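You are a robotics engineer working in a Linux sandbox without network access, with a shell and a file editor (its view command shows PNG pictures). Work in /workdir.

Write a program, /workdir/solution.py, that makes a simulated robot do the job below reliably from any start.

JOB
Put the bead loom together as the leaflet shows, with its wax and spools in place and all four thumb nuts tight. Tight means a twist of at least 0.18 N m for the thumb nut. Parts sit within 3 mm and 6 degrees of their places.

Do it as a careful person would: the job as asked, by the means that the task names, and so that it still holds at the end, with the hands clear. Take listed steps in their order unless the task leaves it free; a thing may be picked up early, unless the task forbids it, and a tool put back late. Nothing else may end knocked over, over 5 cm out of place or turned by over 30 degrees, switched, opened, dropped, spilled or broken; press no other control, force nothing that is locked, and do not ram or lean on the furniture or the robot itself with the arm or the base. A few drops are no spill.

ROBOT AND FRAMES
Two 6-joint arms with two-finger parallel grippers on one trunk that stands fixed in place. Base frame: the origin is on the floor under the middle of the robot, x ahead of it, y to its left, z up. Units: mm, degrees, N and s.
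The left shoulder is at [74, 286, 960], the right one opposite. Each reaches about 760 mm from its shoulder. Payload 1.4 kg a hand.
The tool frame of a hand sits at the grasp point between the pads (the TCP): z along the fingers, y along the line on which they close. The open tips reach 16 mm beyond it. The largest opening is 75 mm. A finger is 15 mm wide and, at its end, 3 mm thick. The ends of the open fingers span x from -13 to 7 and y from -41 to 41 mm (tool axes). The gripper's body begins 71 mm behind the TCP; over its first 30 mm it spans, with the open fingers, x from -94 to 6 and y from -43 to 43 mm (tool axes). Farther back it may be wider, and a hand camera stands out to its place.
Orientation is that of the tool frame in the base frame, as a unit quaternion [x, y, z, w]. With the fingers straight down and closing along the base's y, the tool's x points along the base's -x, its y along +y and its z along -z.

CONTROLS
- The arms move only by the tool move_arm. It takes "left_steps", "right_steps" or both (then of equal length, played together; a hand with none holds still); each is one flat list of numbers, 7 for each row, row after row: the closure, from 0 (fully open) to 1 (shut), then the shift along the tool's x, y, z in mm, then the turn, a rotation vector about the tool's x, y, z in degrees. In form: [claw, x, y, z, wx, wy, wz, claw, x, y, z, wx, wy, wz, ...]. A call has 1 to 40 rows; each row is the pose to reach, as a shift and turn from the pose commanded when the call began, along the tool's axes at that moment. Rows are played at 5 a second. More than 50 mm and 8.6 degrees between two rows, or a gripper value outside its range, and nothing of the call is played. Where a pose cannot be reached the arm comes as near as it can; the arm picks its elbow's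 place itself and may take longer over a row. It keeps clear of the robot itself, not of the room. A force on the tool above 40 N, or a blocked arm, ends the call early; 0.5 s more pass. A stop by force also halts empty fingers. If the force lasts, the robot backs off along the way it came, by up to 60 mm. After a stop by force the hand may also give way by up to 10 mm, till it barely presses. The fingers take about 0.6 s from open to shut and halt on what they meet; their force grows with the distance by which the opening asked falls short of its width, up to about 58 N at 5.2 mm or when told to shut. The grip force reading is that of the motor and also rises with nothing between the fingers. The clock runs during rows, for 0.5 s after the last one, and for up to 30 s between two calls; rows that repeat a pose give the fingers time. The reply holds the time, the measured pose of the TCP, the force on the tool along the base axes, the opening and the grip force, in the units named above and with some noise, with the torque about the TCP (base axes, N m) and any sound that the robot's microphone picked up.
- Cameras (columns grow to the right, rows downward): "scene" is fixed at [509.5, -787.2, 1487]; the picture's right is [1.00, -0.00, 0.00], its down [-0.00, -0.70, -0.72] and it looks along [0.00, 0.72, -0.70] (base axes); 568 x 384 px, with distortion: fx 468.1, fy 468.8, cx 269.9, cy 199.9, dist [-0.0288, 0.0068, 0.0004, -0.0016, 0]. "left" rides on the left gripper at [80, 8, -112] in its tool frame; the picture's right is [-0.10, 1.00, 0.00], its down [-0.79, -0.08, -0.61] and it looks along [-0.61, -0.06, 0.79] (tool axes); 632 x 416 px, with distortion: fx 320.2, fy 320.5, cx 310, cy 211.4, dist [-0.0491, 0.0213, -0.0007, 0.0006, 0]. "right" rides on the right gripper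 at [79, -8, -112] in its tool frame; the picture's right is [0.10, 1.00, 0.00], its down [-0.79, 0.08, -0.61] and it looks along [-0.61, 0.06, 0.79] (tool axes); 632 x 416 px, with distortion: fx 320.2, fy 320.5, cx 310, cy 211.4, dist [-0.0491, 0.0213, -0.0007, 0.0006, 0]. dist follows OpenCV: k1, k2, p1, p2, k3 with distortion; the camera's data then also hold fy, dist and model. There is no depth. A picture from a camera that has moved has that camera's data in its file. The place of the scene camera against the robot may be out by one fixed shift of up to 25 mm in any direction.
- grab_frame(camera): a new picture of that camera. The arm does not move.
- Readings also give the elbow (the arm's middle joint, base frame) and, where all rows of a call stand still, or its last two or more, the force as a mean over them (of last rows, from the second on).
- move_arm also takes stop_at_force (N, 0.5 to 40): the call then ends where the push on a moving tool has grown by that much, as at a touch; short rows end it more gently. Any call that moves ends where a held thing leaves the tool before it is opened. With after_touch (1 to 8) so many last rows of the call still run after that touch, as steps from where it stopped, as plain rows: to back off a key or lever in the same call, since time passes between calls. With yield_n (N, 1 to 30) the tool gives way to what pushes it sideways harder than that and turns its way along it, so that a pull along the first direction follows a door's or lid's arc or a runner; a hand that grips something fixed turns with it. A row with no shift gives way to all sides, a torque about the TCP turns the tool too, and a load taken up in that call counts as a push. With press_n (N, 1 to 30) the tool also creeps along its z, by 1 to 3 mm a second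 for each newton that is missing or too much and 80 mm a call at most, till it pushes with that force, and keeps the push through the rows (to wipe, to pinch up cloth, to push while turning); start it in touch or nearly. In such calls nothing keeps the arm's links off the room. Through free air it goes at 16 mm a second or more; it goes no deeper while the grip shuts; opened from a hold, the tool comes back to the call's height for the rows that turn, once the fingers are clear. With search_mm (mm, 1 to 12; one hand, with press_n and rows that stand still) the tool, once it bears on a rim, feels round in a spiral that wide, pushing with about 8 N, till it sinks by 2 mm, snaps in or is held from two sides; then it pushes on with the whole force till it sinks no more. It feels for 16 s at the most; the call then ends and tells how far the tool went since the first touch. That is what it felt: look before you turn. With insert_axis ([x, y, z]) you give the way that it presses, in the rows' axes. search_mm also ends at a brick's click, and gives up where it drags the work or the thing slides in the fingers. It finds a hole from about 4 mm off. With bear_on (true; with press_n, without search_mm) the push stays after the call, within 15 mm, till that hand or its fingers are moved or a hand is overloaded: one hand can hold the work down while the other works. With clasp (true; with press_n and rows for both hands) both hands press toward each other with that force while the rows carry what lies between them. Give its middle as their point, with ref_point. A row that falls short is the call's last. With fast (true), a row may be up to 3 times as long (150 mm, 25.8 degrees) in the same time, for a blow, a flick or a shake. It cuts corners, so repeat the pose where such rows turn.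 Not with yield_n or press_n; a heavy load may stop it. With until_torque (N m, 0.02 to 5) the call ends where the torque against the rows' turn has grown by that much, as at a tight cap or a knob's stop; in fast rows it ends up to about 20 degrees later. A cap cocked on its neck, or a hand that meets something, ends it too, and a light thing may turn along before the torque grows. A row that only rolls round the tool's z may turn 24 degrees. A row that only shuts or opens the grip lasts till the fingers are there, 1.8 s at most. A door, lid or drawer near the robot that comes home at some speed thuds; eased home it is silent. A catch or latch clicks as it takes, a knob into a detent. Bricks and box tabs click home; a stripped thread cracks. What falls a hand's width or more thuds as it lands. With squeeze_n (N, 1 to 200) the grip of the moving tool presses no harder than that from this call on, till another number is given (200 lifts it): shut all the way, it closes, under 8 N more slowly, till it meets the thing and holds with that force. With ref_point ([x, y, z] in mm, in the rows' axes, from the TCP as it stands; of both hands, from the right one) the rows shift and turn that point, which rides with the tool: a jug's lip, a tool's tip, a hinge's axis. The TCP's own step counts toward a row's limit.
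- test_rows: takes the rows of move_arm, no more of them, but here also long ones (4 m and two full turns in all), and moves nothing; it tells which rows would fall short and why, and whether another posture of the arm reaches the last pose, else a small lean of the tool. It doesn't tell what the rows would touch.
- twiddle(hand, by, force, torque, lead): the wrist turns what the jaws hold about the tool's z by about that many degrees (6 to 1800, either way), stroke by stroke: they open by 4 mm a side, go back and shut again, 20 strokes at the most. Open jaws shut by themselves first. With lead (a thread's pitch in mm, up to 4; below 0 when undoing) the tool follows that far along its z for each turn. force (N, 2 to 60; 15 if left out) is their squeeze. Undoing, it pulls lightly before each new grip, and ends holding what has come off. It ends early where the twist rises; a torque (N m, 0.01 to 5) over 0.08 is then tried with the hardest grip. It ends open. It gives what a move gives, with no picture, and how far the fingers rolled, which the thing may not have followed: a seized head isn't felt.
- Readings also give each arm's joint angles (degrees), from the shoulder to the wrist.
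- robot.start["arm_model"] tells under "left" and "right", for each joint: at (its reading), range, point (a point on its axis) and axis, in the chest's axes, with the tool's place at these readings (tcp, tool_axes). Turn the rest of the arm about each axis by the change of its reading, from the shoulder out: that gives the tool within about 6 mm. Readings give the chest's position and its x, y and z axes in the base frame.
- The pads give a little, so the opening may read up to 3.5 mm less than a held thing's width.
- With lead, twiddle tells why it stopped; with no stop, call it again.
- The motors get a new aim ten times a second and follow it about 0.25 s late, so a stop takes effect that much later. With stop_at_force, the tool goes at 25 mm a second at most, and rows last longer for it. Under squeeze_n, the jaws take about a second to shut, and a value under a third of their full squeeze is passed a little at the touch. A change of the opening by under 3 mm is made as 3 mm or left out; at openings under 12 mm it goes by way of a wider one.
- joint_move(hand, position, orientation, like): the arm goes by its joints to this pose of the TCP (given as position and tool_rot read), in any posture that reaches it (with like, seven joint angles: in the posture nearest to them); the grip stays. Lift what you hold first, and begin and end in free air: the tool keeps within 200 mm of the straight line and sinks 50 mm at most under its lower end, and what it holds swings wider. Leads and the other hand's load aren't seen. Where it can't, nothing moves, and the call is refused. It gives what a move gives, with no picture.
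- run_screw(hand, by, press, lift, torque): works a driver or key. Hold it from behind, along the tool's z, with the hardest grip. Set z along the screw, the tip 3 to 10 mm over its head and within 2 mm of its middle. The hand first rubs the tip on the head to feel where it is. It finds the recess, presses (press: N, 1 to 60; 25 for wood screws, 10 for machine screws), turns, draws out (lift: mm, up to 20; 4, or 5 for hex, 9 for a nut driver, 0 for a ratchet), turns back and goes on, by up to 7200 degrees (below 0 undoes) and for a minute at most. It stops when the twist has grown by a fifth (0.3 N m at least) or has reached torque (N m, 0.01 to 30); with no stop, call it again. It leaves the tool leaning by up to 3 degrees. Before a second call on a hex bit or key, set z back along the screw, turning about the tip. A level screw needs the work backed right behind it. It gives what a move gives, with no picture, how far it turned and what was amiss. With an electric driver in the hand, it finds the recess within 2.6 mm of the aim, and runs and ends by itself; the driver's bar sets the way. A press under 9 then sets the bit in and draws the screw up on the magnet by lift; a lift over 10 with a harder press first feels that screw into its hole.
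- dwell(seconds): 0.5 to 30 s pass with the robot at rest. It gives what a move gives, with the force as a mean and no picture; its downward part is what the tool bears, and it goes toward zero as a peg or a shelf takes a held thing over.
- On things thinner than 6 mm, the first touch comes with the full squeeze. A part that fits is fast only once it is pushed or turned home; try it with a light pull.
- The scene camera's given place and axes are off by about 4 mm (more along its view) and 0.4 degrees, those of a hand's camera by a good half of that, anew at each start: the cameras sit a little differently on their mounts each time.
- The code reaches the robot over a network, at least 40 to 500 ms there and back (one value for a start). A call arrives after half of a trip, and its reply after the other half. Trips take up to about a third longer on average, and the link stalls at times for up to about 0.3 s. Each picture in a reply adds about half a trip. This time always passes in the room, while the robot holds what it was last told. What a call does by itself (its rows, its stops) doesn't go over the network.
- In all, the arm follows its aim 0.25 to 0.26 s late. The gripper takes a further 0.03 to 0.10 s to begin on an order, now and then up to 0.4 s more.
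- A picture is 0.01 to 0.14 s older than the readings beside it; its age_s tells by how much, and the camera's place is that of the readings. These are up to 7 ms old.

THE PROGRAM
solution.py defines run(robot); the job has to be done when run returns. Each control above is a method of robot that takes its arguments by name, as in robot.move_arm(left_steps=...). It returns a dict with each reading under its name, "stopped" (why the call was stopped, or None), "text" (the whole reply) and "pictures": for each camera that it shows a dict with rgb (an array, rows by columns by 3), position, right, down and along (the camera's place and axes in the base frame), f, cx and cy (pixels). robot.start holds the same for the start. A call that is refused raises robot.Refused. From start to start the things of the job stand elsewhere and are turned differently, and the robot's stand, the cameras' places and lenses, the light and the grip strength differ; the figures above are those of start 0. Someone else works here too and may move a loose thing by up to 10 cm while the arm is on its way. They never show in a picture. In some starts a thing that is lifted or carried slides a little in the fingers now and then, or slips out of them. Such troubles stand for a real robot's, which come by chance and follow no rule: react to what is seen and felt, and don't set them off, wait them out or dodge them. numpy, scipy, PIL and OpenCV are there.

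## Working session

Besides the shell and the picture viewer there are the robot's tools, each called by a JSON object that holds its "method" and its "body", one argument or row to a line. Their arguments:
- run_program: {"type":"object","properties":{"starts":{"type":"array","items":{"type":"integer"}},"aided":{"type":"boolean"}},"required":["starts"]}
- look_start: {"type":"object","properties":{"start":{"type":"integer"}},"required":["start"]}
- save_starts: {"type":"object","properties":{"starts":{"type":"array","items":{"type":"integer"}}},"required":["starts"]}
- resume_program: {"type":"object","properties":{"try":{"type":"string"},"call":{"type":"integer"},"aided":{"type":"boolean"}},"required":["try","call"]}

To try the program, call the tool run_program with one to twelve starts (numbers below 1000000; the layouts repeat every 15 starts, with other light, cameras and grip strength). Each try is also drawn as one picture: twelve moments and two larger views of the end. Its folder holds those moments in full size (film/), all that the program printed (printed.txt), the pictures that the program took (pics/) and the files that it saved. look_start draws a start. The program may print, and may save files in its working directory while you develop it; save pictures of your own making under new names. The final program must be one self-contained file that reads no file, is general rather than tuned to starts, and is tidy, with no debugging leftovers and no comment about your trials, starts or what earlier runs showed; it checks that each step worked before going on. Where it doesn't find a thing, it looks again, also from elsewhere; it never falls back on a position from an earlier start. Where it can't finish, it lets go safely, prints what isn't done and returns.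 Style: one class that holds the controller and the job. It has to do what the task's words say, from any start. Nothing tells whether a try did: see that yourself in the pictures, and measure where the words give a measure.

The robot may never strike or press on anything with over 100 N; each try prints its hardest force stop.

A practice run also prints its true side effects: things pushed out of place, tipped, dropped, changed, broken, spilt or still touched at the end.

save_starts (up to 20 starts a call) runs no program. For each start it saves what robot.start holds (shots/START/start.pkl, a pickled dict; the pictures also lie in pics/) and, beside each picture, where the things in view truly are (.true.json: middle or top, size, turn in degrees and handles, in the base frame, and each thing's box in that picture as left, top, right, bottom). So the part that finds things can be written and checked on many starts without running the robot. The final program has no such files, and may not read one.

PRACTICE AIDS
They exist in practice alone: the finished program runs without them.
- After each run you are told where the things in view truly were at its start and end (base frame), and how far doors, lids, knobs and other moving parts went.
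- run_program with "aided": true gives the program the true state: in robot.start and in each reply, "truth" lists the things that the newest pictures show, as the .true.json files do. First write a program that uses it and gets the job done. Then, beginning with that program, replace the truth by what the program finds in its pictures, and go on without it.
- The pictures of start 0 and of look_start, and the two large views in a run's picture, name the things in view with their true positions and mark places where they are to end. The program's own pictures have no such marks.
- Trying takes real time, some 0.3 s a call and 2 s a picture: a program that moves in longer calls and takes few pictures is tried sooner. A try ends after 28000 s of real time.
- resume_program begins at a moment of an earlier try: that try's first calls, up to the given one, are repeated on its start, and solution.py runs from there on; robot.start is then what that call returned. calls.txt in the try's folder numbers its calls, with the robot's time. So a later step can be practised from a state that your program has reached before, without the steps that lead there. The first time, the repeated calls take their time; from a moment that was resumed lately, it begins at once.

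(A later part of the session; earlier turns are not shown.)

```bash
cd /workdir && cat src/30_matching.py src/40_filter.py
```

```text
def colour_logs(view):
    """For each pixel: how warm, how green and how bright it is, as logarithms."""
    logs = np.log(view.image + 8)
    return logs[..., 0] - logs[..., 2], logs[..., 1] - (logs[..., 0] + logs[..., 2]) / 2, logs.mean(axis=2)


def rays_to_height(view, camera, pixels, height):
    """Where the rays through the pixels meet a level plane."""
    matrix = np.array([[view.focal[0], 0, view.centre[0]], [0, view.focal[1], view.centre[1]], [0, 0, 1]])
    flat = cv2.undistortPoints(np.asarray(pixels, float).reshape(-1, 1, 2), matrix, view.distortion).reshape(-1, 2)
    rays = np.c_[flat, np.ones(len(flat))] @ camera[:3, :3].T
    return camera[:3, 3] + rays * ((height - camera[2, 3]) / np.minimum(rays[:, 2], -1e-3))[:, None]


def table_tint(view, camera):
    """The colour of the table top, which is the coolest large surface in front of the robot."""
    ground = np.array([[x, y, TABLE] for x in range(200, 700, 8) for y in range(-400, 400, 8)])
    pixels = project(view, carry(inverse(camera), ground))
    columns, rows = np.round(pixels[in_sight(view, pixels)]).astype(int).T
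    colours = np.stack(colour_logs(view), axis=-1)[rows, columns]
    colours = colours[colours[:, 2] > np.median(colours[:, 2]) - 0.6]
    return np.median(colours[np.abs(colours[:, 0] - np.percentile(colours[:, 0], 15)) < 0.07], axis=0)


def sort_colours(view, tint):
    """Gives the view a map (0 to 1) for each colour that matters, judged against the table's."""
    def ramp(values, zero, one):
        return np.clip((values - zero) / (one - zero), 0, 1).astype(np.float32)

    warm, green, bright = (logs - usual for logs, usual in zip(colour_logs(view), tint))
    hue, coloured = green / np.maximum(warm, 0.3), ramp(warm, 0.38, 0.52)
    glare, dimmest = ramp(view.image[..., 0], 238, 250), view.image.min(axis=2)
    white = np.maximum(ramp(np.log(dimmest + 8) - tint[2], 0.1, 0.22) * ramp(warm, 0.08, 0.14), ramp(dimmest, 232, 244))
    view.colours = dict(
        table=ramp(np.abs(warm + 0.03), 0.22, 0.14) * ramp(np.abs(green), 0.07, 0.04) * ramp(bright, -1.3, -1.0) * (1 - glare),
        red=coloured * ramp(hue, -0.1, -0.2), brown=coloured * ramp(hue, -0.22, -0.14) * ramp(hue, 0.04, 0.015),
        pale=np.maximum(coloured * ramp(hue, 0.24, 0.18), glare * ramp(warm, 0.25, 0.35)) * ramp(hue, 0.01, 0.04),
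        yellow=coloured * ramp(hue, 0.1, 0.16), white=white * ramp(green, 0.08, 0.04))
    blank = cv2.morphologyEx((view.colours["white"] > 0.5).astype(np.uint8), cv2.MORPH_CLOSE, np.ones((5, 5), np.uint8))
    view.colours["print"] = np.zeros_like(white)
    for outline in cv2.findContours(blank, cv2.RETR_EXTERNAL, cv2.CHAIN_APPROX_SIMPLE)[0]:
        cv2.fillConvexPoly(view.colours["print"], cv2.convexHull(outline), 1.0)


def own_colour(view, model):
    return np.minimum(sum(view.colours[name] for name in model.colours.split()), 1.0)


def colour_fit(view, model, placed):
    """For poses in the camera's frame: the shares of the part that are in sight and show its colour,
    and the shares round it that are in sight, show another colour and show the table."""
    def look_up(points, *maps):
        pixels = project(view, carry(placed, points))
        seen = in_sight(view, pixels, 1)
        columns, rows = np.moveaxis(np.where(seen[..., None], np.round(pixels), 0).astype(int), -1, 0)
        return np.stack([seen] + [seen * values[rows, columns] for values in maps])

    own, table = own_colour(view, model), view.colours["table"]
    inside = look_up(model.inside, own, table).mean(axis=-1)
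    around = np.maximum(*(look_up(points, 1 - own, table) for points in model.around)).mean(axis=-1)
    score = 1.3 * inside[1] - 0.3 * inside[0] - 0.7 * inside[2] + 1.5 * around[1] + 0.5 * around[2] - around[0]
    return Record(score=score / 2, seen=np.minimum(inside[0], around[0]), own=inside[1] / (inside[0] + 1e-6),
                  bare=inside[2] / (inside[0] + 1e-6), other=around[1] / (around[0] + 1e-6),
                  table=around[2] / (around[0] + 1e-6))


def coarse_search(placed, spread, score):
    """The change of a pose, within its spread (6 x 6), that scores best; the score also takes the round (0 to 5)."""
    draws = np.random.default_rng(0)
    values, vectors = np.linalg.eigh(spread)
    scale = vectors * np.sqrt(np.maximum(values, 0))
    middle, scatter = np.zeros(6), 1.5 * np.eye(6)
    for number, count in enumerate((1200, 400, 300, 300, 300, 200)):
        samples = middle + draws.standard_normal((count, 6)) @ scatter.T
        best = samples[np.argsort(0.004 * (samples ** 2).sum(axis=1) - score(placed @ twist(samples @ scale.T), number))[:16]]
        middle = best[:6].mean(axis=0)
        scatter = np.linalg.cholesky(np.cov(best.T) + 0.15 * scatter @ scatter.T)
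    return scale @ middle


def edge_search(view, model, placed, spread):
    """The change of a pose that lays the model's edges best on those of the picture."""
    points, _, normals = visible_edges(view, model, placed, [(model, placed)], 5.0)
    layers = np.round(np.arctan2(normals[:, 1], normals[:, 0]) * 6 / np.pi).astype(int) % 6

    def score(poses, number):
        pixels = project(view, carry(poses, points))
        seen = in_sight(view, pixels, 1)
        columns, rows = np.moveaxis(np.where(seen[..., None], np.round(pixels), 0).astype(int), -1, 0)
        return np.where(seen, edge_maps(view, (12, 12, 5, 5, 2, 2)[number])[layers, rows, columns], 0.3).mean(axis=-1)

    return coarse_search(placed, spread, score) if len(points) else np.zeros(6)


def pixel_change(view, placed, points):
    """How the points' pixels (n x 2) follow a change of the pose (n x 2 x 6)."""
    pixels = project(view, carry(placed @ twist(0.01 * np.eye(7, 6, -1)), points))
    return np.moveaxis(pixels[1:] - pixels[0], 0, -1) / 0.01


def match(view, model, placed, spread, others, search=None):
    """Fits a model to the picture, starting from a pose in the camera's frame and its spread (6 x 6).

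    Others are the solids that may hide it: (model, pose, whether it goes along with a correction).
    Where the spread is wide, a search by "colours" or by "edges" comes first.
    Returns the pose, the share of edges found, and the curvature and slope of the fit.
    """
    shown = visible_edges(view, model, placed, [], 12.0)[0]
    change = pixel_change(view, placed, shown if len(shown) else model.corners)
    doubt, offset = np.sqrt(np.einsum("nai,ij,naj->", change, spread, change) / (2 * len(change))), np.zeros(6)
    if doubt > 4 and search == "colours":
        offset, doubt = coarse_search(placed, spread, lambda poses, _: colour_fit(view, model, poses).score), 3.0
    elif doubt > 3 and search == "edges":
        offset, doubt = edge_search(view, model, placed, spread), 2.5
    stiffness = np.linalg.inv(spread)
    for blur in np.geomspace(np.clip(doubt, 1.5, 5.0), 1.0, 3):
        guess = placed @ twist(offset)
        solids = [(other, guess @ inverse(placed) @ at if along else at) for other, at, along in others]
        points, pixels, normals = visible_edges(view, model, guess, [(model, guess)] + solids)
        if len(points) < 10:
            return None
        rates = np.einsum("na,nai->ni", normals, pixel_change(view, guess, points))
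        coarseness = np.maximum(1.0, 0.35 * view.focal[0] / carry(guess, points)[:, 2])
        steps, strengths = find_steps(view, pixels, normals, np.ceil(2.5 * max(blur, coarseness.max())))
        worth, step = 1.2 / np.sqrt(len(points)) / (0.5 * coarseness) ** 2, np.zeros(6)
        for share in np.geomspace(1, 0.6, 5):
            width = share * np.maximum(blur, coarseness)[:, None]
            weights = strengths * np.exp(-0.5 * ((steps - (rates @ step)[:, None]) / width) ** 2)
            weights /= weights.sum(axis=1, keepdims=True) + 0.15
            curvature = rates.T @ (rates * (worth * weights.sum(axis=1))[:, None])
            slope = rates.T @ (worth * (weights * steps).sum(axis=1))
            step = np.linalg.solve(curvature + stiffness, slope - stiffness @ offset)
        offset = untwist(twist(offset) @ twist(step))
    return Record(pose=placed @ twist(offset), support=weights.sum(axis=1).mean(), count=len(points),
                  curvature=curvature, slope=slope - curvature @ step)


def likely_places(view, camera, kind, taken):
    """Poses on the table where the picture's colours, outside the taken pixels, suggest such a part."""
    model = SHAPES[kind]
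    _, width, _, top = model.body
    middle = model.inside.mean(axis=0)
    rows, columns = 2 * np.array(np.nonzero(((own_colour(view, model) > 0.6) & ~taken & ~view.blocked)[::2, ::2]))
    if not len(rows):
        return []
    places = rays_to_height(view, camera, np.c_[columns, rows], TABLE + RESTING_HEIGHT.get(kind, 0.0) + middle[2])
    bare = cv2.erode(view.colours["table"], np.ones((3, 3))) > 0.8
    to_table = cv2.distanceTransform((~bare).astype(np.uint8), cv2.DIST_L2, 3)[rows, columns]
    to_table *= np.linalg.norm(places - camera[:3, 3], axis=1) / view.focal[0]
    places = places[(places[:, 0] > 60) & (np.linalg.norm(places[:, :2], axis=1) < 1100) & (to_table < 2 * width + top)]
    places = places[np.unique(np.round(places[:, :2] / (2.5 + width / 6)), axis=0, return_index=True)[1]]
    if not len(places):
        return []
    yaws = np.zeros(1) if model.round else np.arange(-180, 0, 5.0 if kind == "side" else 10.0)
    places = places[::1 + len(places) * len(yaws) // 60000]
    poses = (shift(places)[:, None] @ turn(Z, yaws) @ shift(-middle)).reshape(-1, 4, 4)
    scores = np.concatenate([colour_fit(view, model, inverse(camera) @ some).score
                             for some in np.array_split(poses, 1 + len(poses) // 4000)])
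    found = []
    while len(found) < 7 and scores.max() > 0.3:
        found.append(poses[np.argmax(scores)])
        offsets = carry(inverse(found[-1]), carry(poses, middle)) - middle
        scores[(np.abs(offsets[:, :2]) < np.array(model.body[:2]) + 10).all(axis=1)] = 0
    return found


# --------------------------------------------------------------------------------------- filter

COUNTS = dict(bed=1, leaflet=1, rest=1, side=2, comb=2, roller=2, spool=2, wax=1, nut=4)
SLOTS = dict(left=slice(0, 36), right=slice(36, 72), scene=slice(72, 78))
# How a part may slide between the pads, in its own axes.
SLIDE = np.array([1.0, 0.15, 1.0, 0.3, 1.5, 0.3])
GROUND = np.array([[[x, y, TABLE] for y in range(-700, 701, 10)] for x in range(100, 801, 10)])


def on_table(millimetres, degrees):
    """The spread of a part that stands level."""
    return np.array([millimetres, millimetres, 0.15, 0.05, 0.05, degrees])


def new_world(start):
    """All that is believed: the arms' and cameras' errors, then six numbers for each part's pose."""
    spread = np.r_[ARM_SPREAD, ARM_SPREAD, 15, 15, 15, 0.4, 0.4, 0.4, np.zeros(6 * sum(COUNTS.values()))]
    world = Record(arms={hand: read_arm(start, hand) for hand in HANDS}, parts=[], read={}, opening={}, tints={},
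                   unmounted=list(HANDS), bare=np.zeros(GROUND.shape[:2], bool),
                   mean=np.r_[ARM_ERRORS, ARM_ERRORS, np.zeros(len(spread) - 72)], cov=np.diag(spread ** 2))
    note_readings(world, start)
    world.mounts = {hand: inverse(world.read[hand]) @ read_picture(start["pictures"][hand]).given for hand in HANDS}
    world.mounts["scene"] = read_picture(start["pictures"]["scene"]).given
    for kind, count in COUNTS.items():
        for _ in range(count):
            first = 78 + 6 * len(world.parts)
            world.parts.append(Record(kind=kind, model=SHAPES[kind], slot=slice(first, first + 6), parent=None,
                                      base=np.eye(4), known=False, seen=False, fit=None, misses=0, tight=False))
    world.bed, world.leaflet, world.rest = world.parts[:3]
    return world


def note_readings(world, reply):
    """Takes in the arms' readings; the farther an arm has moved, the less its remainder tells."""
    for hand in HANDS:
        read = pose(Rotation.from_quat(reply[hand + "_tool_rot"]).as_matrix(), reply[hand + "_position"])
        way = untwist(inverse(world.read.get(hand, read)) @ read)
        kept = np.exp(-np.linalg.norm(way[:3]) / 250 - np.linalg.norm(way[3:]) / 50)
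        slot = np.arange(len(world.mean))[SLOTS[hand]][REMAINDER]
        world.mean[slot] *= kept
        world.cov[slot] *= kept
        world.cov[:, slot] *= kept
        world.cov[slot, slot] += (1 - kept ** 2) * ARM_SPREAD[REMAINDER] ** 2
        world.read[hand], world.opening[hand] = read, reply[hand + "_grip_width"]


def where(world, thing, state=None):
    """The true pose of a part or of a hand's tool, as believed or for given states."""
    state = world.mean if state is None else state
    if thing is None:
        return np.eye(4)
    if isinstance(thing, str):
        return true_tool(world.arms[thing], state[..., SLOTS[thing]], world.read[thing])
    return where(world, thing.parent, state) @ thing.base @ twist(state[..., thing.slot])


def camera_pose(world, camera, state=None):
    errors = (world.mean if state is None else state)[..., SLOTS[camera]]
    if camera == "scene":
        return world.mounts[camera] @ twist(errors)
    return where(world, camera, state) @ world.mounts[camera] @ twist(errors[..., MOUNT])


def linearised(function, state):
    """A pose that depends on the state, and how it changes in its own axes (6 x n)."""
    poses = function(state + 0.001 * np.eye(len(state) + 1, len(state), -1))
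    return poses[0], untwist(inverse(poses[0]) @ poses[1:]).T / 0.001


def set_part(world, part, parent, base, spread):
    """Believes anew that a part has this pose in its parent's frame."""
    part.parent, part.base, part.known, part.misses = parent, base, True, 0
    world.mean[part.slot] = world.cov[part.slot] = world.cov[:, part.slot] = 0
    loosen(world, part, spread)


def loosen(world, part, spread):
    world.cov[part.slot, part.slot] += np.diag(np.square(spread))


def hand_over(world, part, parent):
    """From now on the part moves with another parent; what is known of its pose is kept."""
    base, rates = linearised(lambda state: inverse(where(world, parent, state)) @ where(world, part, state), world.mean)
    world.cov[part.slot] = rates @ world.cov
    world.cov[:, part.slot] = world.cov @ rates.T
    part.parent, part.base, world.mean[part.slot] = parent, base, 0


def absorb(world, relative, fit, limit=np.inf):
    """Updates the belief by a match, unless it surprises by more than the limit; tells whether it did."""
    state = world.mean
    for _ in range(3):
        predicted, rates = linearised(relative, state)
        miss = untwist(inverse(fit.pose) @ predicted) + rates @ (world.mean - state)
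        spread = rates @ world.cov @ rates.T
        softened = np.linalg.inv(np.eye(6) + fit.curvature @ spread)
        pull = softened @ (fit.slope - fit.curvature @ miss)
        state = world.mean + world.cov @ rates.T @ pull
    if pull @ spread @ pull > limit:
        return False
    world.mean = state
    world.cov = world.cov - world.cov @ rates.T @ softened @ fit.curvature @ rates @ world.cov
    world.cov = (world.cov + world.cov.T) / 2
    return True


def fit_fingers(world, view, hand):
    """Finds how the camera sits on its mount from where it sees its own fingers."""
    def relative(state):
        return inverse(world.mounts[hand] @ twist(state[..., SLOTS[hand]][..., MOUNT]))

    placed, rates = linearised(relative, world.mean)
    bare = Record(**{**vars(view), "blocked": np.zeros_like(view.blocked)})
    fit = match(bare, finger_shape(world.opening[hand]), placed, rates @ world.cov @ rates.T, [])
    return bool(fit and fit.support > 0.45 and absorb(world, relative, fit))


def prepare(world, picture, camera):
    """A picture with its colours sorted and the hands masked out."""
    view = read_picture(picture)
    view.camera = camera
    back = inverse(camera_pose(world, camera))
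    for hand in HANDS:
        hulls = [carry(back @ where(world, hand), hull) for hull in hand_hulls(world.opening[hand])]
        view.blocked |= cv2.dilate(silhouette(view, hulls), np.ones((5, 5), np.uint8)) > 0
    if camera not in world.tints:
        world.tints[camera] = table_tint(view, inverse(back))
    sort_colours(view, world.tints[camera])
    pixels = project(view, carry(back, GROUND.reshape(-1, 3)))
    seen = np.flatnonzero(in_sight(view, pixels))
    columns, rows = np.round(pixels[seen]).astype(int).T
    world.bare.flat[seen] |= view.colours["table"][rows, columns] > 0.9
    return view


def match_part(world, view, part, leeway):
    """Matches a part where it is believed to be, give or take the leeway."""
    def relative(state):
        return inverse(camera_pose(world, view.camera, state)) @ where(world, part, state)

    def box(model, at):
        pixels = project(view, carry(at, model.corners))
        return pixels.min(axis=0) - 15, pixels.max(axis=0) + 15

    placed, rates = linearised(relative, world.mean)
    back, (low, high), others = inverse(camera_pose(world, view.camera)), box(part.model, placed), []
    for other in world.parts:
        if other.known and other is not part:
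            at = back @ where(world, other)
            first, last = box(other.model, at)
            if (first < high).all() and (last > low).all():
                others.append((other.model, at, part.parent not in HANDS and other.parent not in HANDS))
    search = "edges" if part.parent in HANDS or part.parent is world.rest else "colours"
    return relative, match(view, part.model, placed, rates @ world.cov @ rates.T + np.diag(np.square(leeway)), others, search)


def align(world, view):
    """Where the camera's place among the parts is in doubt, lays them all at once on the picture's colours."""
    def relative(state):
        return inverse(camera_pose(world, view.camera, state)) @ where(world, parts[0], state)

    parts = [part for part in world.parts if part.known and part.parent not in HANDS]
    if len(parts) < 2:
        return
    placed, rates = linearised(relative, world.mean)
    spread = rates @ world.cov @ rates.T
    if np.trace(spread[:3, :3]) < 12.0 ** 2:
        return
    layout = [(part.model, inverse(where(world, parts[0])) @ where(world, part)) for part in parts]
    placed = placed @ twist(coarse_search(placed, spread, lambda poses, _: sum(
        colour_fit(view, model, poses @ at).score for model, at in layout)))
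    agreeing = [carry(at, model.inside) for model, at in layout if colour_fit(view, model, placed @ at).score > 0.4]
    if len(agreeing) > 1:
        points = np.vstack(agreeing)
        change = pixel_change(view, placed, points[in_sight(view, project(view, carry(placed, points)))]).reshape(-1, 6)
        absorb(world, relative, Record(pose=placed, curvature=change.T @ change / len(change) / 2.0 ** 2, slope=np.zeros(6)))


def follow_load(world, view, part):
    """Measures how a part sits in the hand: as before, unless it fits clearly better after a slide."""
    trials = [(doubt, *match_part(world, view, part, doubt * SLIDE)) for doubt in (0.3, 2.0, 5.0)]
    trials = [trial for trial in trials if trial[2]]
    if trials:
        usual = trials[0][2].count
        doubt, relative, part.fit = max(trials, key=lambda t: t[2].support * min(t[2].count / usual, 1) ** 0.5 - 0.012 * t[0])
        part.seen = part.fit.support > 0.33 and colour_fit(view, part.model, part.fit.pose).bare < 0.3
        if part.seen:
            loosen(world, part, doubt * SLIDE)
            absorb(world, relative, part.fit)
        TRACE("load", [(t[0], round(t[2].support, 2), t[2].count) for t in trials], doubt)


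def follow_parts(world, view):
    """Matches all known parts that the view should show, the largest first."""
    def area(part):
        hulls = [carry(inverse(camera_pose(world, view.camera)) @ where(world, part), hull) for hull in part.model.hulls]
        return np.count_nonzero(silhouette(view, hulls) & ~view.blocked) if part.known else 0

    align(world, view)
    for size, part in sorted(((area(part), part) for part in world.parts), key=lambda item: -item[0]):
        part.seen, part.fit = False, None
        if part.parent == view.camera:
            follow_load(world, view, part)
        if size < 60 or part.parent in HANDS or part is world.leaflet:
            part.seen |= part.known and part is world.leaflet
            continue
        leeway = on_table(0.8, 0.5)
        relative, part.fit = match_part(world, view, part, leeway)
        if not part.fit:
            continue
        colours = colour_fit(view, part.model, part.fit.pose)
        if part.fit.support > 0.3 and colours.bare < 0.3:
            if not absorb(world, relative, part.fit, limit=16):
                loosen(world, part, 2 * leeway)
                absorb(world, relative, part.fit)
            part.seen, part.misses = True, 0
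        elif colours.seen > 0.5 and (colours.bare > 0.3 or part.fit.support < 0.2):
            part.misses += 1


def candidates(world, view, kind, taken):
    """Where the view shows a part of this kind standing on the table, outside the taken pixels."""
    model, found = SHAPES[kind], []
    for place in likely_places(view, camera_pose(world, view.camera), kind, taken):
        placed, rates = linearised(lambda state: inverse(camera_pose(world, view.camera, state)) @ place, world.mean)
        spread = rates @ world.cov @ rates.T + np.diag(on_table(3 + model.body[0] / 12, 5.0) ** 2)
        back = inverse(camera_pose(world, view.camera))
        others = [(part.model, back @ where(world, part), False) for part in world.parts if part.seen]
        fit = match(view, model, placed, spread, others, "colours")
        if fit:
            colours = colour_fit(view, model, fit.pose)
            whole = colours.seen > (0.55 if kind in ("bed", "leaflet") else 0.85)
            TRACE(view, kind, place, fit, colours)
            apart = kind == "leaflet" or (colours.other > 0.7 and colours.table > 0.35 and colours.bare < 0.15)
            if whole and apart and fit.support > 0.5 and colours.own > 0.5:
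                found.append(Record(kind=kind, place=place, fit=fit, quality=fit.support + colours.score))
    return found


def discover(world, view, kinds):
    """Looks for parts that aren't known yet, or aren't where they were believed to be."""
    def taken():
        back = inverse(camera_pose(world, view.camera))
        hulls = [carry(back @ where(world, part), hull) for part in world.parts if part.seen for hull in part.model.hulls]
        return cv2.dilate(silhouette(view, hulls), np.ones((3, 3), np.uint8)) > 0

    def owner(find):
        free = [p for p in world.parts if p.kind == find.kind and not p.seen and p.parent not in HANDS]
        away = {id(p): np.linalg.norm(where(world, p)[:2, 3] - find.place[:2, 3]) for p in free if p.known}
        close = [p for p in free if p.known and away[id(p)] < 20 + p.model.body[1]]
        missed = [p for p in free if p.known and p.misses and away[id(p)] < 150]
        return min(close or missed or [p for p in free if not p.known], key=lambda p: away.get(id(p), 0), default=None)

    for group in (["bed"], ["leaflet"], ["rest"], ["side"], ["comb", "roller"], ["spool", "wax", "nut"]):
        if not any(p.kind in group and p.kind in kinds and not p.seen for p in world.parts):
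            continue
        finds = [find for kind in group if kind in kinds or kind != "roller" for find in candidates(world, view, kind, taken())]
        for find in sorted(finds, key=lambda find: -find.quality):
            covered = silhouette(view, [carry(find.fit.pose, hull) for hull in SHAPES[find.kind].hulls]) > 0
            part = owner(find)
            if part is None or taken()[covered].mean() > 0.4:
                continue
            if part.known and abs(wrap(heading(find.place) - heading(where(world, part)))) > 90 and find.kind != "leaflet":
                flip = turn(Z, 180.0)
                find.place, find.fit = find.place @ flip, turned_fit(find.fit, flip)
            set_part(world, part, None, find.place, on_table(40.0, 0.1 if part.model.round else 15.0))
            absorb(world, lambda state: inverse(camera_pose(world, view.camera, state)) @ where(world, part, state), find.fit)
            part.seen, part.fit = True, find.fit


def turned_fit(fit, rotation):
    """The same match for a symmetric part that is taken to stand the other way round."""
    axes = np.kron(np.eye(2), rotation[:3, :3])
    return Record(**{**vars(fit), "pose": fit.pose @ rotation, "curvature": axes.T @ fit.curvature @ axes, "slope": axes.T @ fit.slope})


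def TRACE(*a):
    pass
```

```bash
cd /workdir && cat src/50_planning.py
```

```text
# ------------------------------------------------------------------------------------- planning

CELL, MAP_CORNER, MAP_SHAPE = 2.0, np.array([-200.0, -1000.0]), (650, 1000)
MARGINS = (2.0, 4.0, 7.0, 14.0, 30.0)
RELAY_COST, STROKE_STEP, NUT_OPENING = 9.0, 4.0, 38.0
PLATFORM = box_corners([-100, -425, 0], [164, 425, 858])


def cells(points):
    index = np.round((points[..., :2] - MAP_CORNER) / CELL).astype(int)
    return np.clip(index[..., 0], 0, MAP_SHAPE[0] - 1), np.clip(index[..., 1], 0, MAP_SHAPE[1] - 1)


def height_maps(world, without=None):
    """How high a point has to stay over each spot to keep each margin from the robot and the parts that stand still."""
    hulls = [PLATFORM + np.mean([world.mean[SLOTS[hand]][BASE][:3] for hand in HANDS], axis=0)]
    for part in world.parts:
        if not part.known or part.parent in HANDS or part is without:
            continue
        at = where(world, part)
        if part.kind == "leaflet":
            slope = np.tan(np.radians(LEAFLET_SLOPE))
            hulls += [carry(at, box_corners([-215, y, 0], [215, 200, min((y + 8) * slope, 270)])) for y in range(-4, 150, 4)]
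        else:
            hulls += [carry(at, hull) for hull in part.model.hulls]
    heights = np.zeros(MAP_SHAPE, np.float32)
    for hull in sorted(hulls, key=lambda hull: hull[:, 2].max()):
        outline = np.round((hull[:, 1::-1] - MAP_CORNER[::-1]) / CELL * 8).astype(np.int32)
        cv2.fillConvexPoly(heights, cv2.convexHull(outline), float(hull[:, 2].max()), shift=3)
    discs = [cv2.getStructuringElement(cv2.MORPH_ELLIPSE, (2 * int(margin / CELL) + 1,) * 2) for margin in MARGINS]
    return np.array([np.maximum(cv2.dilate(heights, disc) + 0.7 * margin, TABLE + 1) for disc, margin in zip(discs, MARGINS)])


def skin(low, high, spacing):
    """Points on the faces of a box."""
    axes = [np.linspace(a, b, 2 + int((b - a) / spacing)) for a, b in zip(low, high)]
    grid = np.stack(np.meshgrid(*axes), axis=-1).reshape(-1, 3)
    return grid[(np.isclose(grid, low) | np.isclose(grid, high)).any(axis=1)]


def hand_points(opening):
    """Points all over the fingers, the gripper's body, the wrist and the camera, in the tool frame."""
    points = [skin([-94, -44, -101], [6, 44, -71], 9), skin([72, -20, -130], [94, 20, -106], 12),
              skin([-10, -6, -135], [72, 6, -120], 12)]
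    points += [ring(np.array([-44.0, 0, z]), Z, 33, 16)[0] for z in range(-110, -240, -14)]
    for z in np.r_[16:-5:-4, -10:-72:-7]:
        back, thickness = (np.interp(-z, -FINGER[:, 0], FINGER[:, i]) for i in (1, 2))
        outline = skin([back, 0, -1], [FINGER_FRONT, thickness, 1], 7)
        outline = np.unique(outline * [1, 1, 0], axis=0) + [0, opening / 2, z]
        points += [outline, outline * [1, -1, 1]]
    return np.vstack(points)


def part_points(kind):
    corners = SHAPES[kind].corners
    return skin(corners.min(axis=0), corners.max(axis=0), 7)


def room(maps, poses, points):
    """For each pose, how many of the margins all the points keep."""
    kept = []
    for some in np.array_split(poses, 1 + len(poses) // 300):
        placed = carry(some, points)
        rows, columns = cells(placed)
        kept.append(sum((placed[..., 2] > layer[rows, columns]).all(axis=-1).astype(int) for layer in maps))
    return np.concatenate(kept)


def reading_for(world, hand, goals, rounds=3):
    """What the arm has to read for its tool to be truly at the goals."""
    reads = goals
    for _ in range(rounds):
        reads = reads @ inverse(true_tool(world.arms[hand], world.mean[SLOTS[hand]], reads)) @ goals
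    return reads


def effort(world, hand, maps, tools, points, lift):
    """How hard it is to come down by lift to each tool pose: infinite if out of reach or in the way of things."""
    arm, flat = world.arms[hand], tools.reshape(-1, 4, 4)
    costs = np.full(len(flat), np.inf)
    near = np.flatnonzero(joints_for(arm, flat)[1] > -25)
    if len(near):
        reads = reading_for(world, hand, flat[near], 1)
        slack = np.minimum(joints_for(arm, reads)[1], joints_for(arm, shift(lift * Z) @ reads)[1])
        near, slack = near[slack > 2], slack[slack > 2]
        if len(near):
            costs[near] = np.array([np.inf, 4, 1.2, 0.3, 0, 0])[room(maps, flat[near], points)] + 8 / slack
    return costs.reshape(tools.shape[:-2])


def grips_for(kind):
    """The ways to hold a part: tool poses in its frame, the points between the pads, costs, and its width there."""
    width, top, depth, offsets = {
        "wax": (32.0, 20.0, 11.5, {0: 0}), "spool": (27.0, 39.3, 20.0, {0: 0}), "nut": (26.0, NUT_HEIGHT, 11.0, {0: 0}),
        "side": (18.3, SIDE_HEIGHT, 24.0, {0: 1, 22: 0, -22: 0.2, 45: 2, -45: 2}),
        "comb": (22.0, COMB_HEIGHT, 8.8, {0: 0, 14: 0.2, -14: 0.2, 28: 1, -28: 1}),
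        "roller": (26.0, 13.0, 22.0, {0: 0, 10: 0.1, -10: 0.1, 20: 0.5, -20: 0.5})}[kind]
    poses, pads, costs = [], [], []
    for lean in (-20, -10, 0, 8, 14, 20, 26, 32, 38, 44, 50, 55):
        for offset, cost in offsets.items():
            pads.append([offset, 0, top - depth / 2])
            poses.append(shift([offset, 0, top - depth]) @ fingertips(lean, min(depth / 2, 8)))
            costs.append((lean / 35) ** 2 + cost)
    return Record(poses=np.array(poses), pads=np.array(pads), costs=np.array(costs), width=width)


def fingertips(lean, bite):
    """The leaning tool with its lowest point at height zero, and its pads over the origin that far from their tips."""
    tool = pointing(0, lean)
    sunk = carry(tool, [[FINGER_FRONT - 0.5, 0, 16], [-7, 0, 16]])[:, 2].min()
    return shift([-carry(tool, [-3, 0, 16 - bite])[0], 0, -sunk]) @ tool


def same_as(kind):
    """The turns that leave a part looking the same."""
    if SHAPES[kind].round:
        return turn(Z, np.arange(0, 360, 12.0))
    flips = turn(Z, [0.0, 180.0])
    return (flips[:, None] @ turn(X, np.arange(-40, 41, 10.0))).reshape(-1, 4, 4) if kind == "roller" else flips


def approaches(kind, width):
    """The ways to meet a part, as (turn, opening, cost): squarely, or askew so that the closing fingers set it straight."""
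    ways = [(np.eye(4), width + 18, 0.0)]
    for sign in (-1, 1):
        if kind == "side":
            ways += [(turn(X, sign * angle), width + 18 + angle / 2, (angle / 11) ** 2) for angle in (8, 16, 23, 30)]
        if kind == "comb":
            ways += [(turn(Z, sign * angle), min(width + 18 + 0.8 * angle, FULL_OPENING), angle / 8) for angle in (15, 30, 42, 52)]
    return ways


def taking(world, hand, kind, at, maps, maps_without):
    """For each grip on a part at this pose: the least cost to take it so, the tool's pose in its frame, the opening."""
    grips, alike = grips_for(kind), same_as(kind)[:, None]
    costs, tools, openings = [], [], []
    for askew, opening, cost in approaches(kind, grips.width):
        swung = alike @ shift(grips.pads) @ askew @ shift(-grips.pads)
        efforts = effort(world, hand, maps, at @ swung @ grips.poses, hand_points(opening), 25) + cost
        if cost:
            free = room(maps_without, (shift(6 * Z) @ at @ swung).reshape(-1, 4, 4), part_points(kind)).reshape(efforts.shape)
            efforts += np.array([8, 3, 1, 0, 0, 0])[free]
        costs += list(efforts)
        tools += list(swung @ grips.poses)
        openings += [opening] * len(alike)
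    best, each = np.argmin(costs, axis=0), np.arange(len(grips.poses))
    return Record(costs=np.array(costs)[best, each] + grips.costs, tools=np.array(tools)[best, each], openings=np.array(openings)[best])


def putting(world, hand, kind, at, maps, lift):
    """For each grip: the least cost to set a part down at this pose, and the tool's pose in that frame."""
    grips = grips_for(kind)
    tools = same_as(kind)[:, None] @ grips.poses
    efforts = effort(world, hand, maps, at @ tools, hand_points(grips.width + 7), lift)
    return Record(costs=efforts.min(axis=0), tools=tools[efforts.argmin(axis=0), np.arange(len(grips.poses))])


def strokes_for(world, maps, seat):
    """The hand and the longest clockwise run of tool poses, relative to a nut on this seat, with which to turn it."""
    angles, best = -np.arange(0, 720, STROKE_STEP), Record(worth=0, hand=None, tools=[])
    for hand in HANDS:
        for lean in (0, 10, 20, 28, 36, 44):
            tools = turn(Z, angles) @ shift((NUT_HEIGHT - 8.5) * Z) @ fingertips(lean, 4)
            fine = np.tile(effort(world, hand, maps, seat @ tools[:len(angles) // 2], hand_points(NUT_OPENING), 8) < 6.1, 2)
            for first in np.flatnonzero(fine[1:] & ~fine[:-1]) + 1:
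                run = tools[first:first + np.argmin(np.append(fine[first:], False))]
                if len(run) * (1 - lean / 100) > best.worth:
                    best = Record(worth=len(run) * (1 - lean / 100), hand=hand, tools=run)
    return best


def seats(kind):
    """Where parts of this kind belong, in the bed's frame."""
    both, sides_top = (-1, 1), BED_TOP + SIDE_HEIGHT
    return {"wax": [standing(0, 0, 0, BED_TOP)], "spool": [standing(i * PEG_X, 0, 0, BED_TOP) for i in both],
            "side": [standing(0, j * STUD_Y, 0, BED_TOP) for j in both],
            "roller": [standing(i * NOTCH_X, 0, 90, BED_TOP + NOTCH_FLOOR + AXLE_RADIUS) for i in both],
            "comb": [standing(i * STUD_X, 0, 90, sides_top) for i in both],
            "nut": [standing(i * STUD_X, j * STUD_Y, 0, sides_top + COMB_HEIGHT + NUT_TRAVEL) for i in both for j in both]}[kind]


# How far above its seat a part first meets what guides it there.
ENTRY = dict(wax=RING_TOP - BED_TOP, spool=PEG_TOP - BED_TOP, side=STUD_TOP - BED_TOP,
             roller=SIDE_HEIGHT - NOTCH_FLOOR + 8, comb=STUD_TOP - BED_TOP - SIDE_HEIGHT,
             nut=STUD_TOP - BED_TOP - SIDE_HEIGHT - COMB_HEIGHT - NUT_TRAVEL)


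def free_seats(world, kind):
    taken = [part.base[:2, 3] for part in world.parts if part.kind == kind and part.known and part.parent is world.bed]
    return [seat for seat in seats(kind) if all(np.linalg.norm(seat[:2, 3] - place) > 10 for place in taken)]


def free_spots(world, kind, maps, count):
    """Some poses for a part where the table has been seen bare and nothing stands near."""
    draws = np.random.default_rng(0)
    x, y, yaw = draws.uniform([230, -480, 0], [560, 480, 180], (1500, 3)).T
    spots = shift(np.c_[x, y, np.full(len(x), TABLE + RESTING_HEIGHT.get(kind, 0.0))]) @ turn(Z, yaw)
    index = np.round((carry(spots, SHAPES[kind].around[0])[..., :2] - GROUND[0, 0, :2]) / 10).astype(int)
    inner = cv2.erode(world.bare.astype(np.uint8), np.ones((5, 5), np.uint8), borderValue=0) > 0
    spots = spots[inner[np.maximum(index[..., 0], 0), index[..., 1]].all(axis=1)]
    return spots[np.argsort(-room(maps, shift(3 * Z) @ spots, part_points(kind)), kind="stable")[:count]] if len(spots) else spots


def cheapest_move(part, takes, puts, parent, place):
    """The best hand and grip, given the costs of both hands at both ends."""
    costs = np.array([takes[hand].costs + puts[hand].costs for hand in HANDS])
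    side, grip = np.unravel_index(np.argmin(costs), costs.shape)
    take, put, grips = takes[HANDS[side]], puts[HANDS[side]], grips_for(part.kind)
    return Record(cost=costs[side, grip], urgency=put.costs[grip], hand=HANDS[side], part=part, parent=parent, place=place,
                  take=take.tools[grip], opening=take.openings[grip], grip=grips.poses[grip], put=put.tools[grip],
                  width=grips.width, takes=takes, puts=puts)


def plan_move(world, kind):
    """The next move for a loose part of this kind: to a seat, or to a better spot if no grip serves at both ends."""
    maps, free, moves = height_maps(world), free_seats(world, kind), []
    puts = [{hand: putting(world, hand, kind, where(world, world.bed) @ seat, maps, ENTRY[kind] + 8) for hand in HANDS} for seat in free]
    for part in world.parts:
        if part.kind == kind and part.known and part.parent is not world.bed:
            without = height_maps(world, part)
            takes = {hand: taking(world, hand, kind, where(world, part), maps, without) for hand in HANDS}
            moves.append([cheapest_move(part, takes, put, world.bed, seat) for put, seat in zip(puts, free)])
    shares = [[row[seat] for row, seat in zip(moves, order)] for order in permutations(range(len(free)), len(moves))]
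    share = min(shares, key=lambda share: sum(min(move.cost, 3 * RELAY_COST) for move in share))
    move = min(share, key=lambda move: move.cost - 2 * min(move.urgency, RELAY_COST))
    if move.cost < RELAY_COST:
        return move
    options, without, grips = [move], height_maps(world, move.part), grips_for(kind)
    for spot in free_spots(world, kind, without, 40):
        downs = {hand: putting(world, hand, kind, spot, without, 25) for hand in HANDS}
        options.append(cheapest_move(move.part, move.takes, downs, None, spot))
        options[-1].cost += 4 + min((downs[hand].costs + grips.costs + move.puts[hand].costs).min() for hand in HANDS)
    return min(options, key=lambda option: option.cost)


def alike_tools(kind, in_hand):
    """The tool's poses in a place's frame that set a held part there."""
    alike = same_as(kind)
    if SHAPES[kind].round:
        alike = turn(Z, np.arange(0, 360, 2.0))
    elif kind == "roller":
        alike = (turn(Z, [0.0, 180.0])[:, None] @ turn(X, np.arange(-90, 90, 2.0))).reshape(-1, 4, 4)
    return alike @ inverse(in_hand)


def departure(kind, placed):
    """How far a part is from a place, given its pose in that place's frame: sideways, upwards and in degrees."""
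    axis = 2 if SHAPES[kind].round else 0
    angle = np.degrees(np.arccos(min(abs(placed[axis, axis]), 1.0)))
    return np.linalg.norm(placed[:2, 3]), placed[2, 3], angle if kind == "roller" else max(angle, tilt(placed))


def joint_path(arm, corners, step, turn_step):
    """Tool poses along straight lines in joint space, no farther apart than the steps."""
    path = []
    for first, last in zip(corners, corners[1:]):
        fine = forward(arm, np.linspace(first, last, 9))[0]
        ways = untwist(inverse(fine[:-1]) @ fine[1:])
        count = 8 * max(np.linalg.norm(ways[:, :3], axis=1).max() / step, np.linalg.norm(ways[:, 3:], axis=1).max() / turn_step)
        path.append(forward(arm, np.linspace(first, last, 2 + int(count))[1:])[0])
    return np.concatenate(path)


def route(world, hand, maps, points, start, goal):
    """The corners (joint angles) of a short and clear way between two poses as the arm reads them, or None."""
    arm, draws = world.arms[hand], np.random.default_rng(0)
    first, last = joints_for(arm, np.array([start, goal]))[0]
    ups = [np.array([0, -raised, 0, 0, 0, 0]) for raised in (0.0, 8.0, 18.0, 32.0)]
    ways = [[first, first + up, last + down, last] for up in ups for down in ups]
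    for _ in range(40):
        tuck = draws.normal([0, -20, 15, 0, 0, 0], [4, 12, 20, 15, 10, 10])
        ways.append([first, first + ups[1], first + tuck, last + tuck, last + ups[1], last])
    best, lowest = None, np.inf
    for number, corners in enumerate(ways):
        corners = [corner for corner, before in zip(corners, [None] + corners) if before is None or np.abs(corner - before).max() > 1e-6]
        if len(corners) < 2:
            return [first, last]
        if number >= len(ups) ** 2 and lowest < 60:
            break
        inner = np.array(corners[1:-1]).reshape(-1, 6)
        if ((inner < arm.limits[:, 0] + 2) | (inner > arm.limits[:, 1] - 2)).any():
            continue
        path = joint_path(arm, corners, 12.0, 4.0)
        if len(path) * 0.15 < lowest:
            kept = room(maps, true_tool(arm, world.mean[SLOTS[hand]], path), points)
            cost = len(path) * 0.15 + np.array([np.inf, 40, 12, 4, 1, 0])[kept].sum()
            if cost < lowest:
                best, lowest = corners, cost
    return best
```

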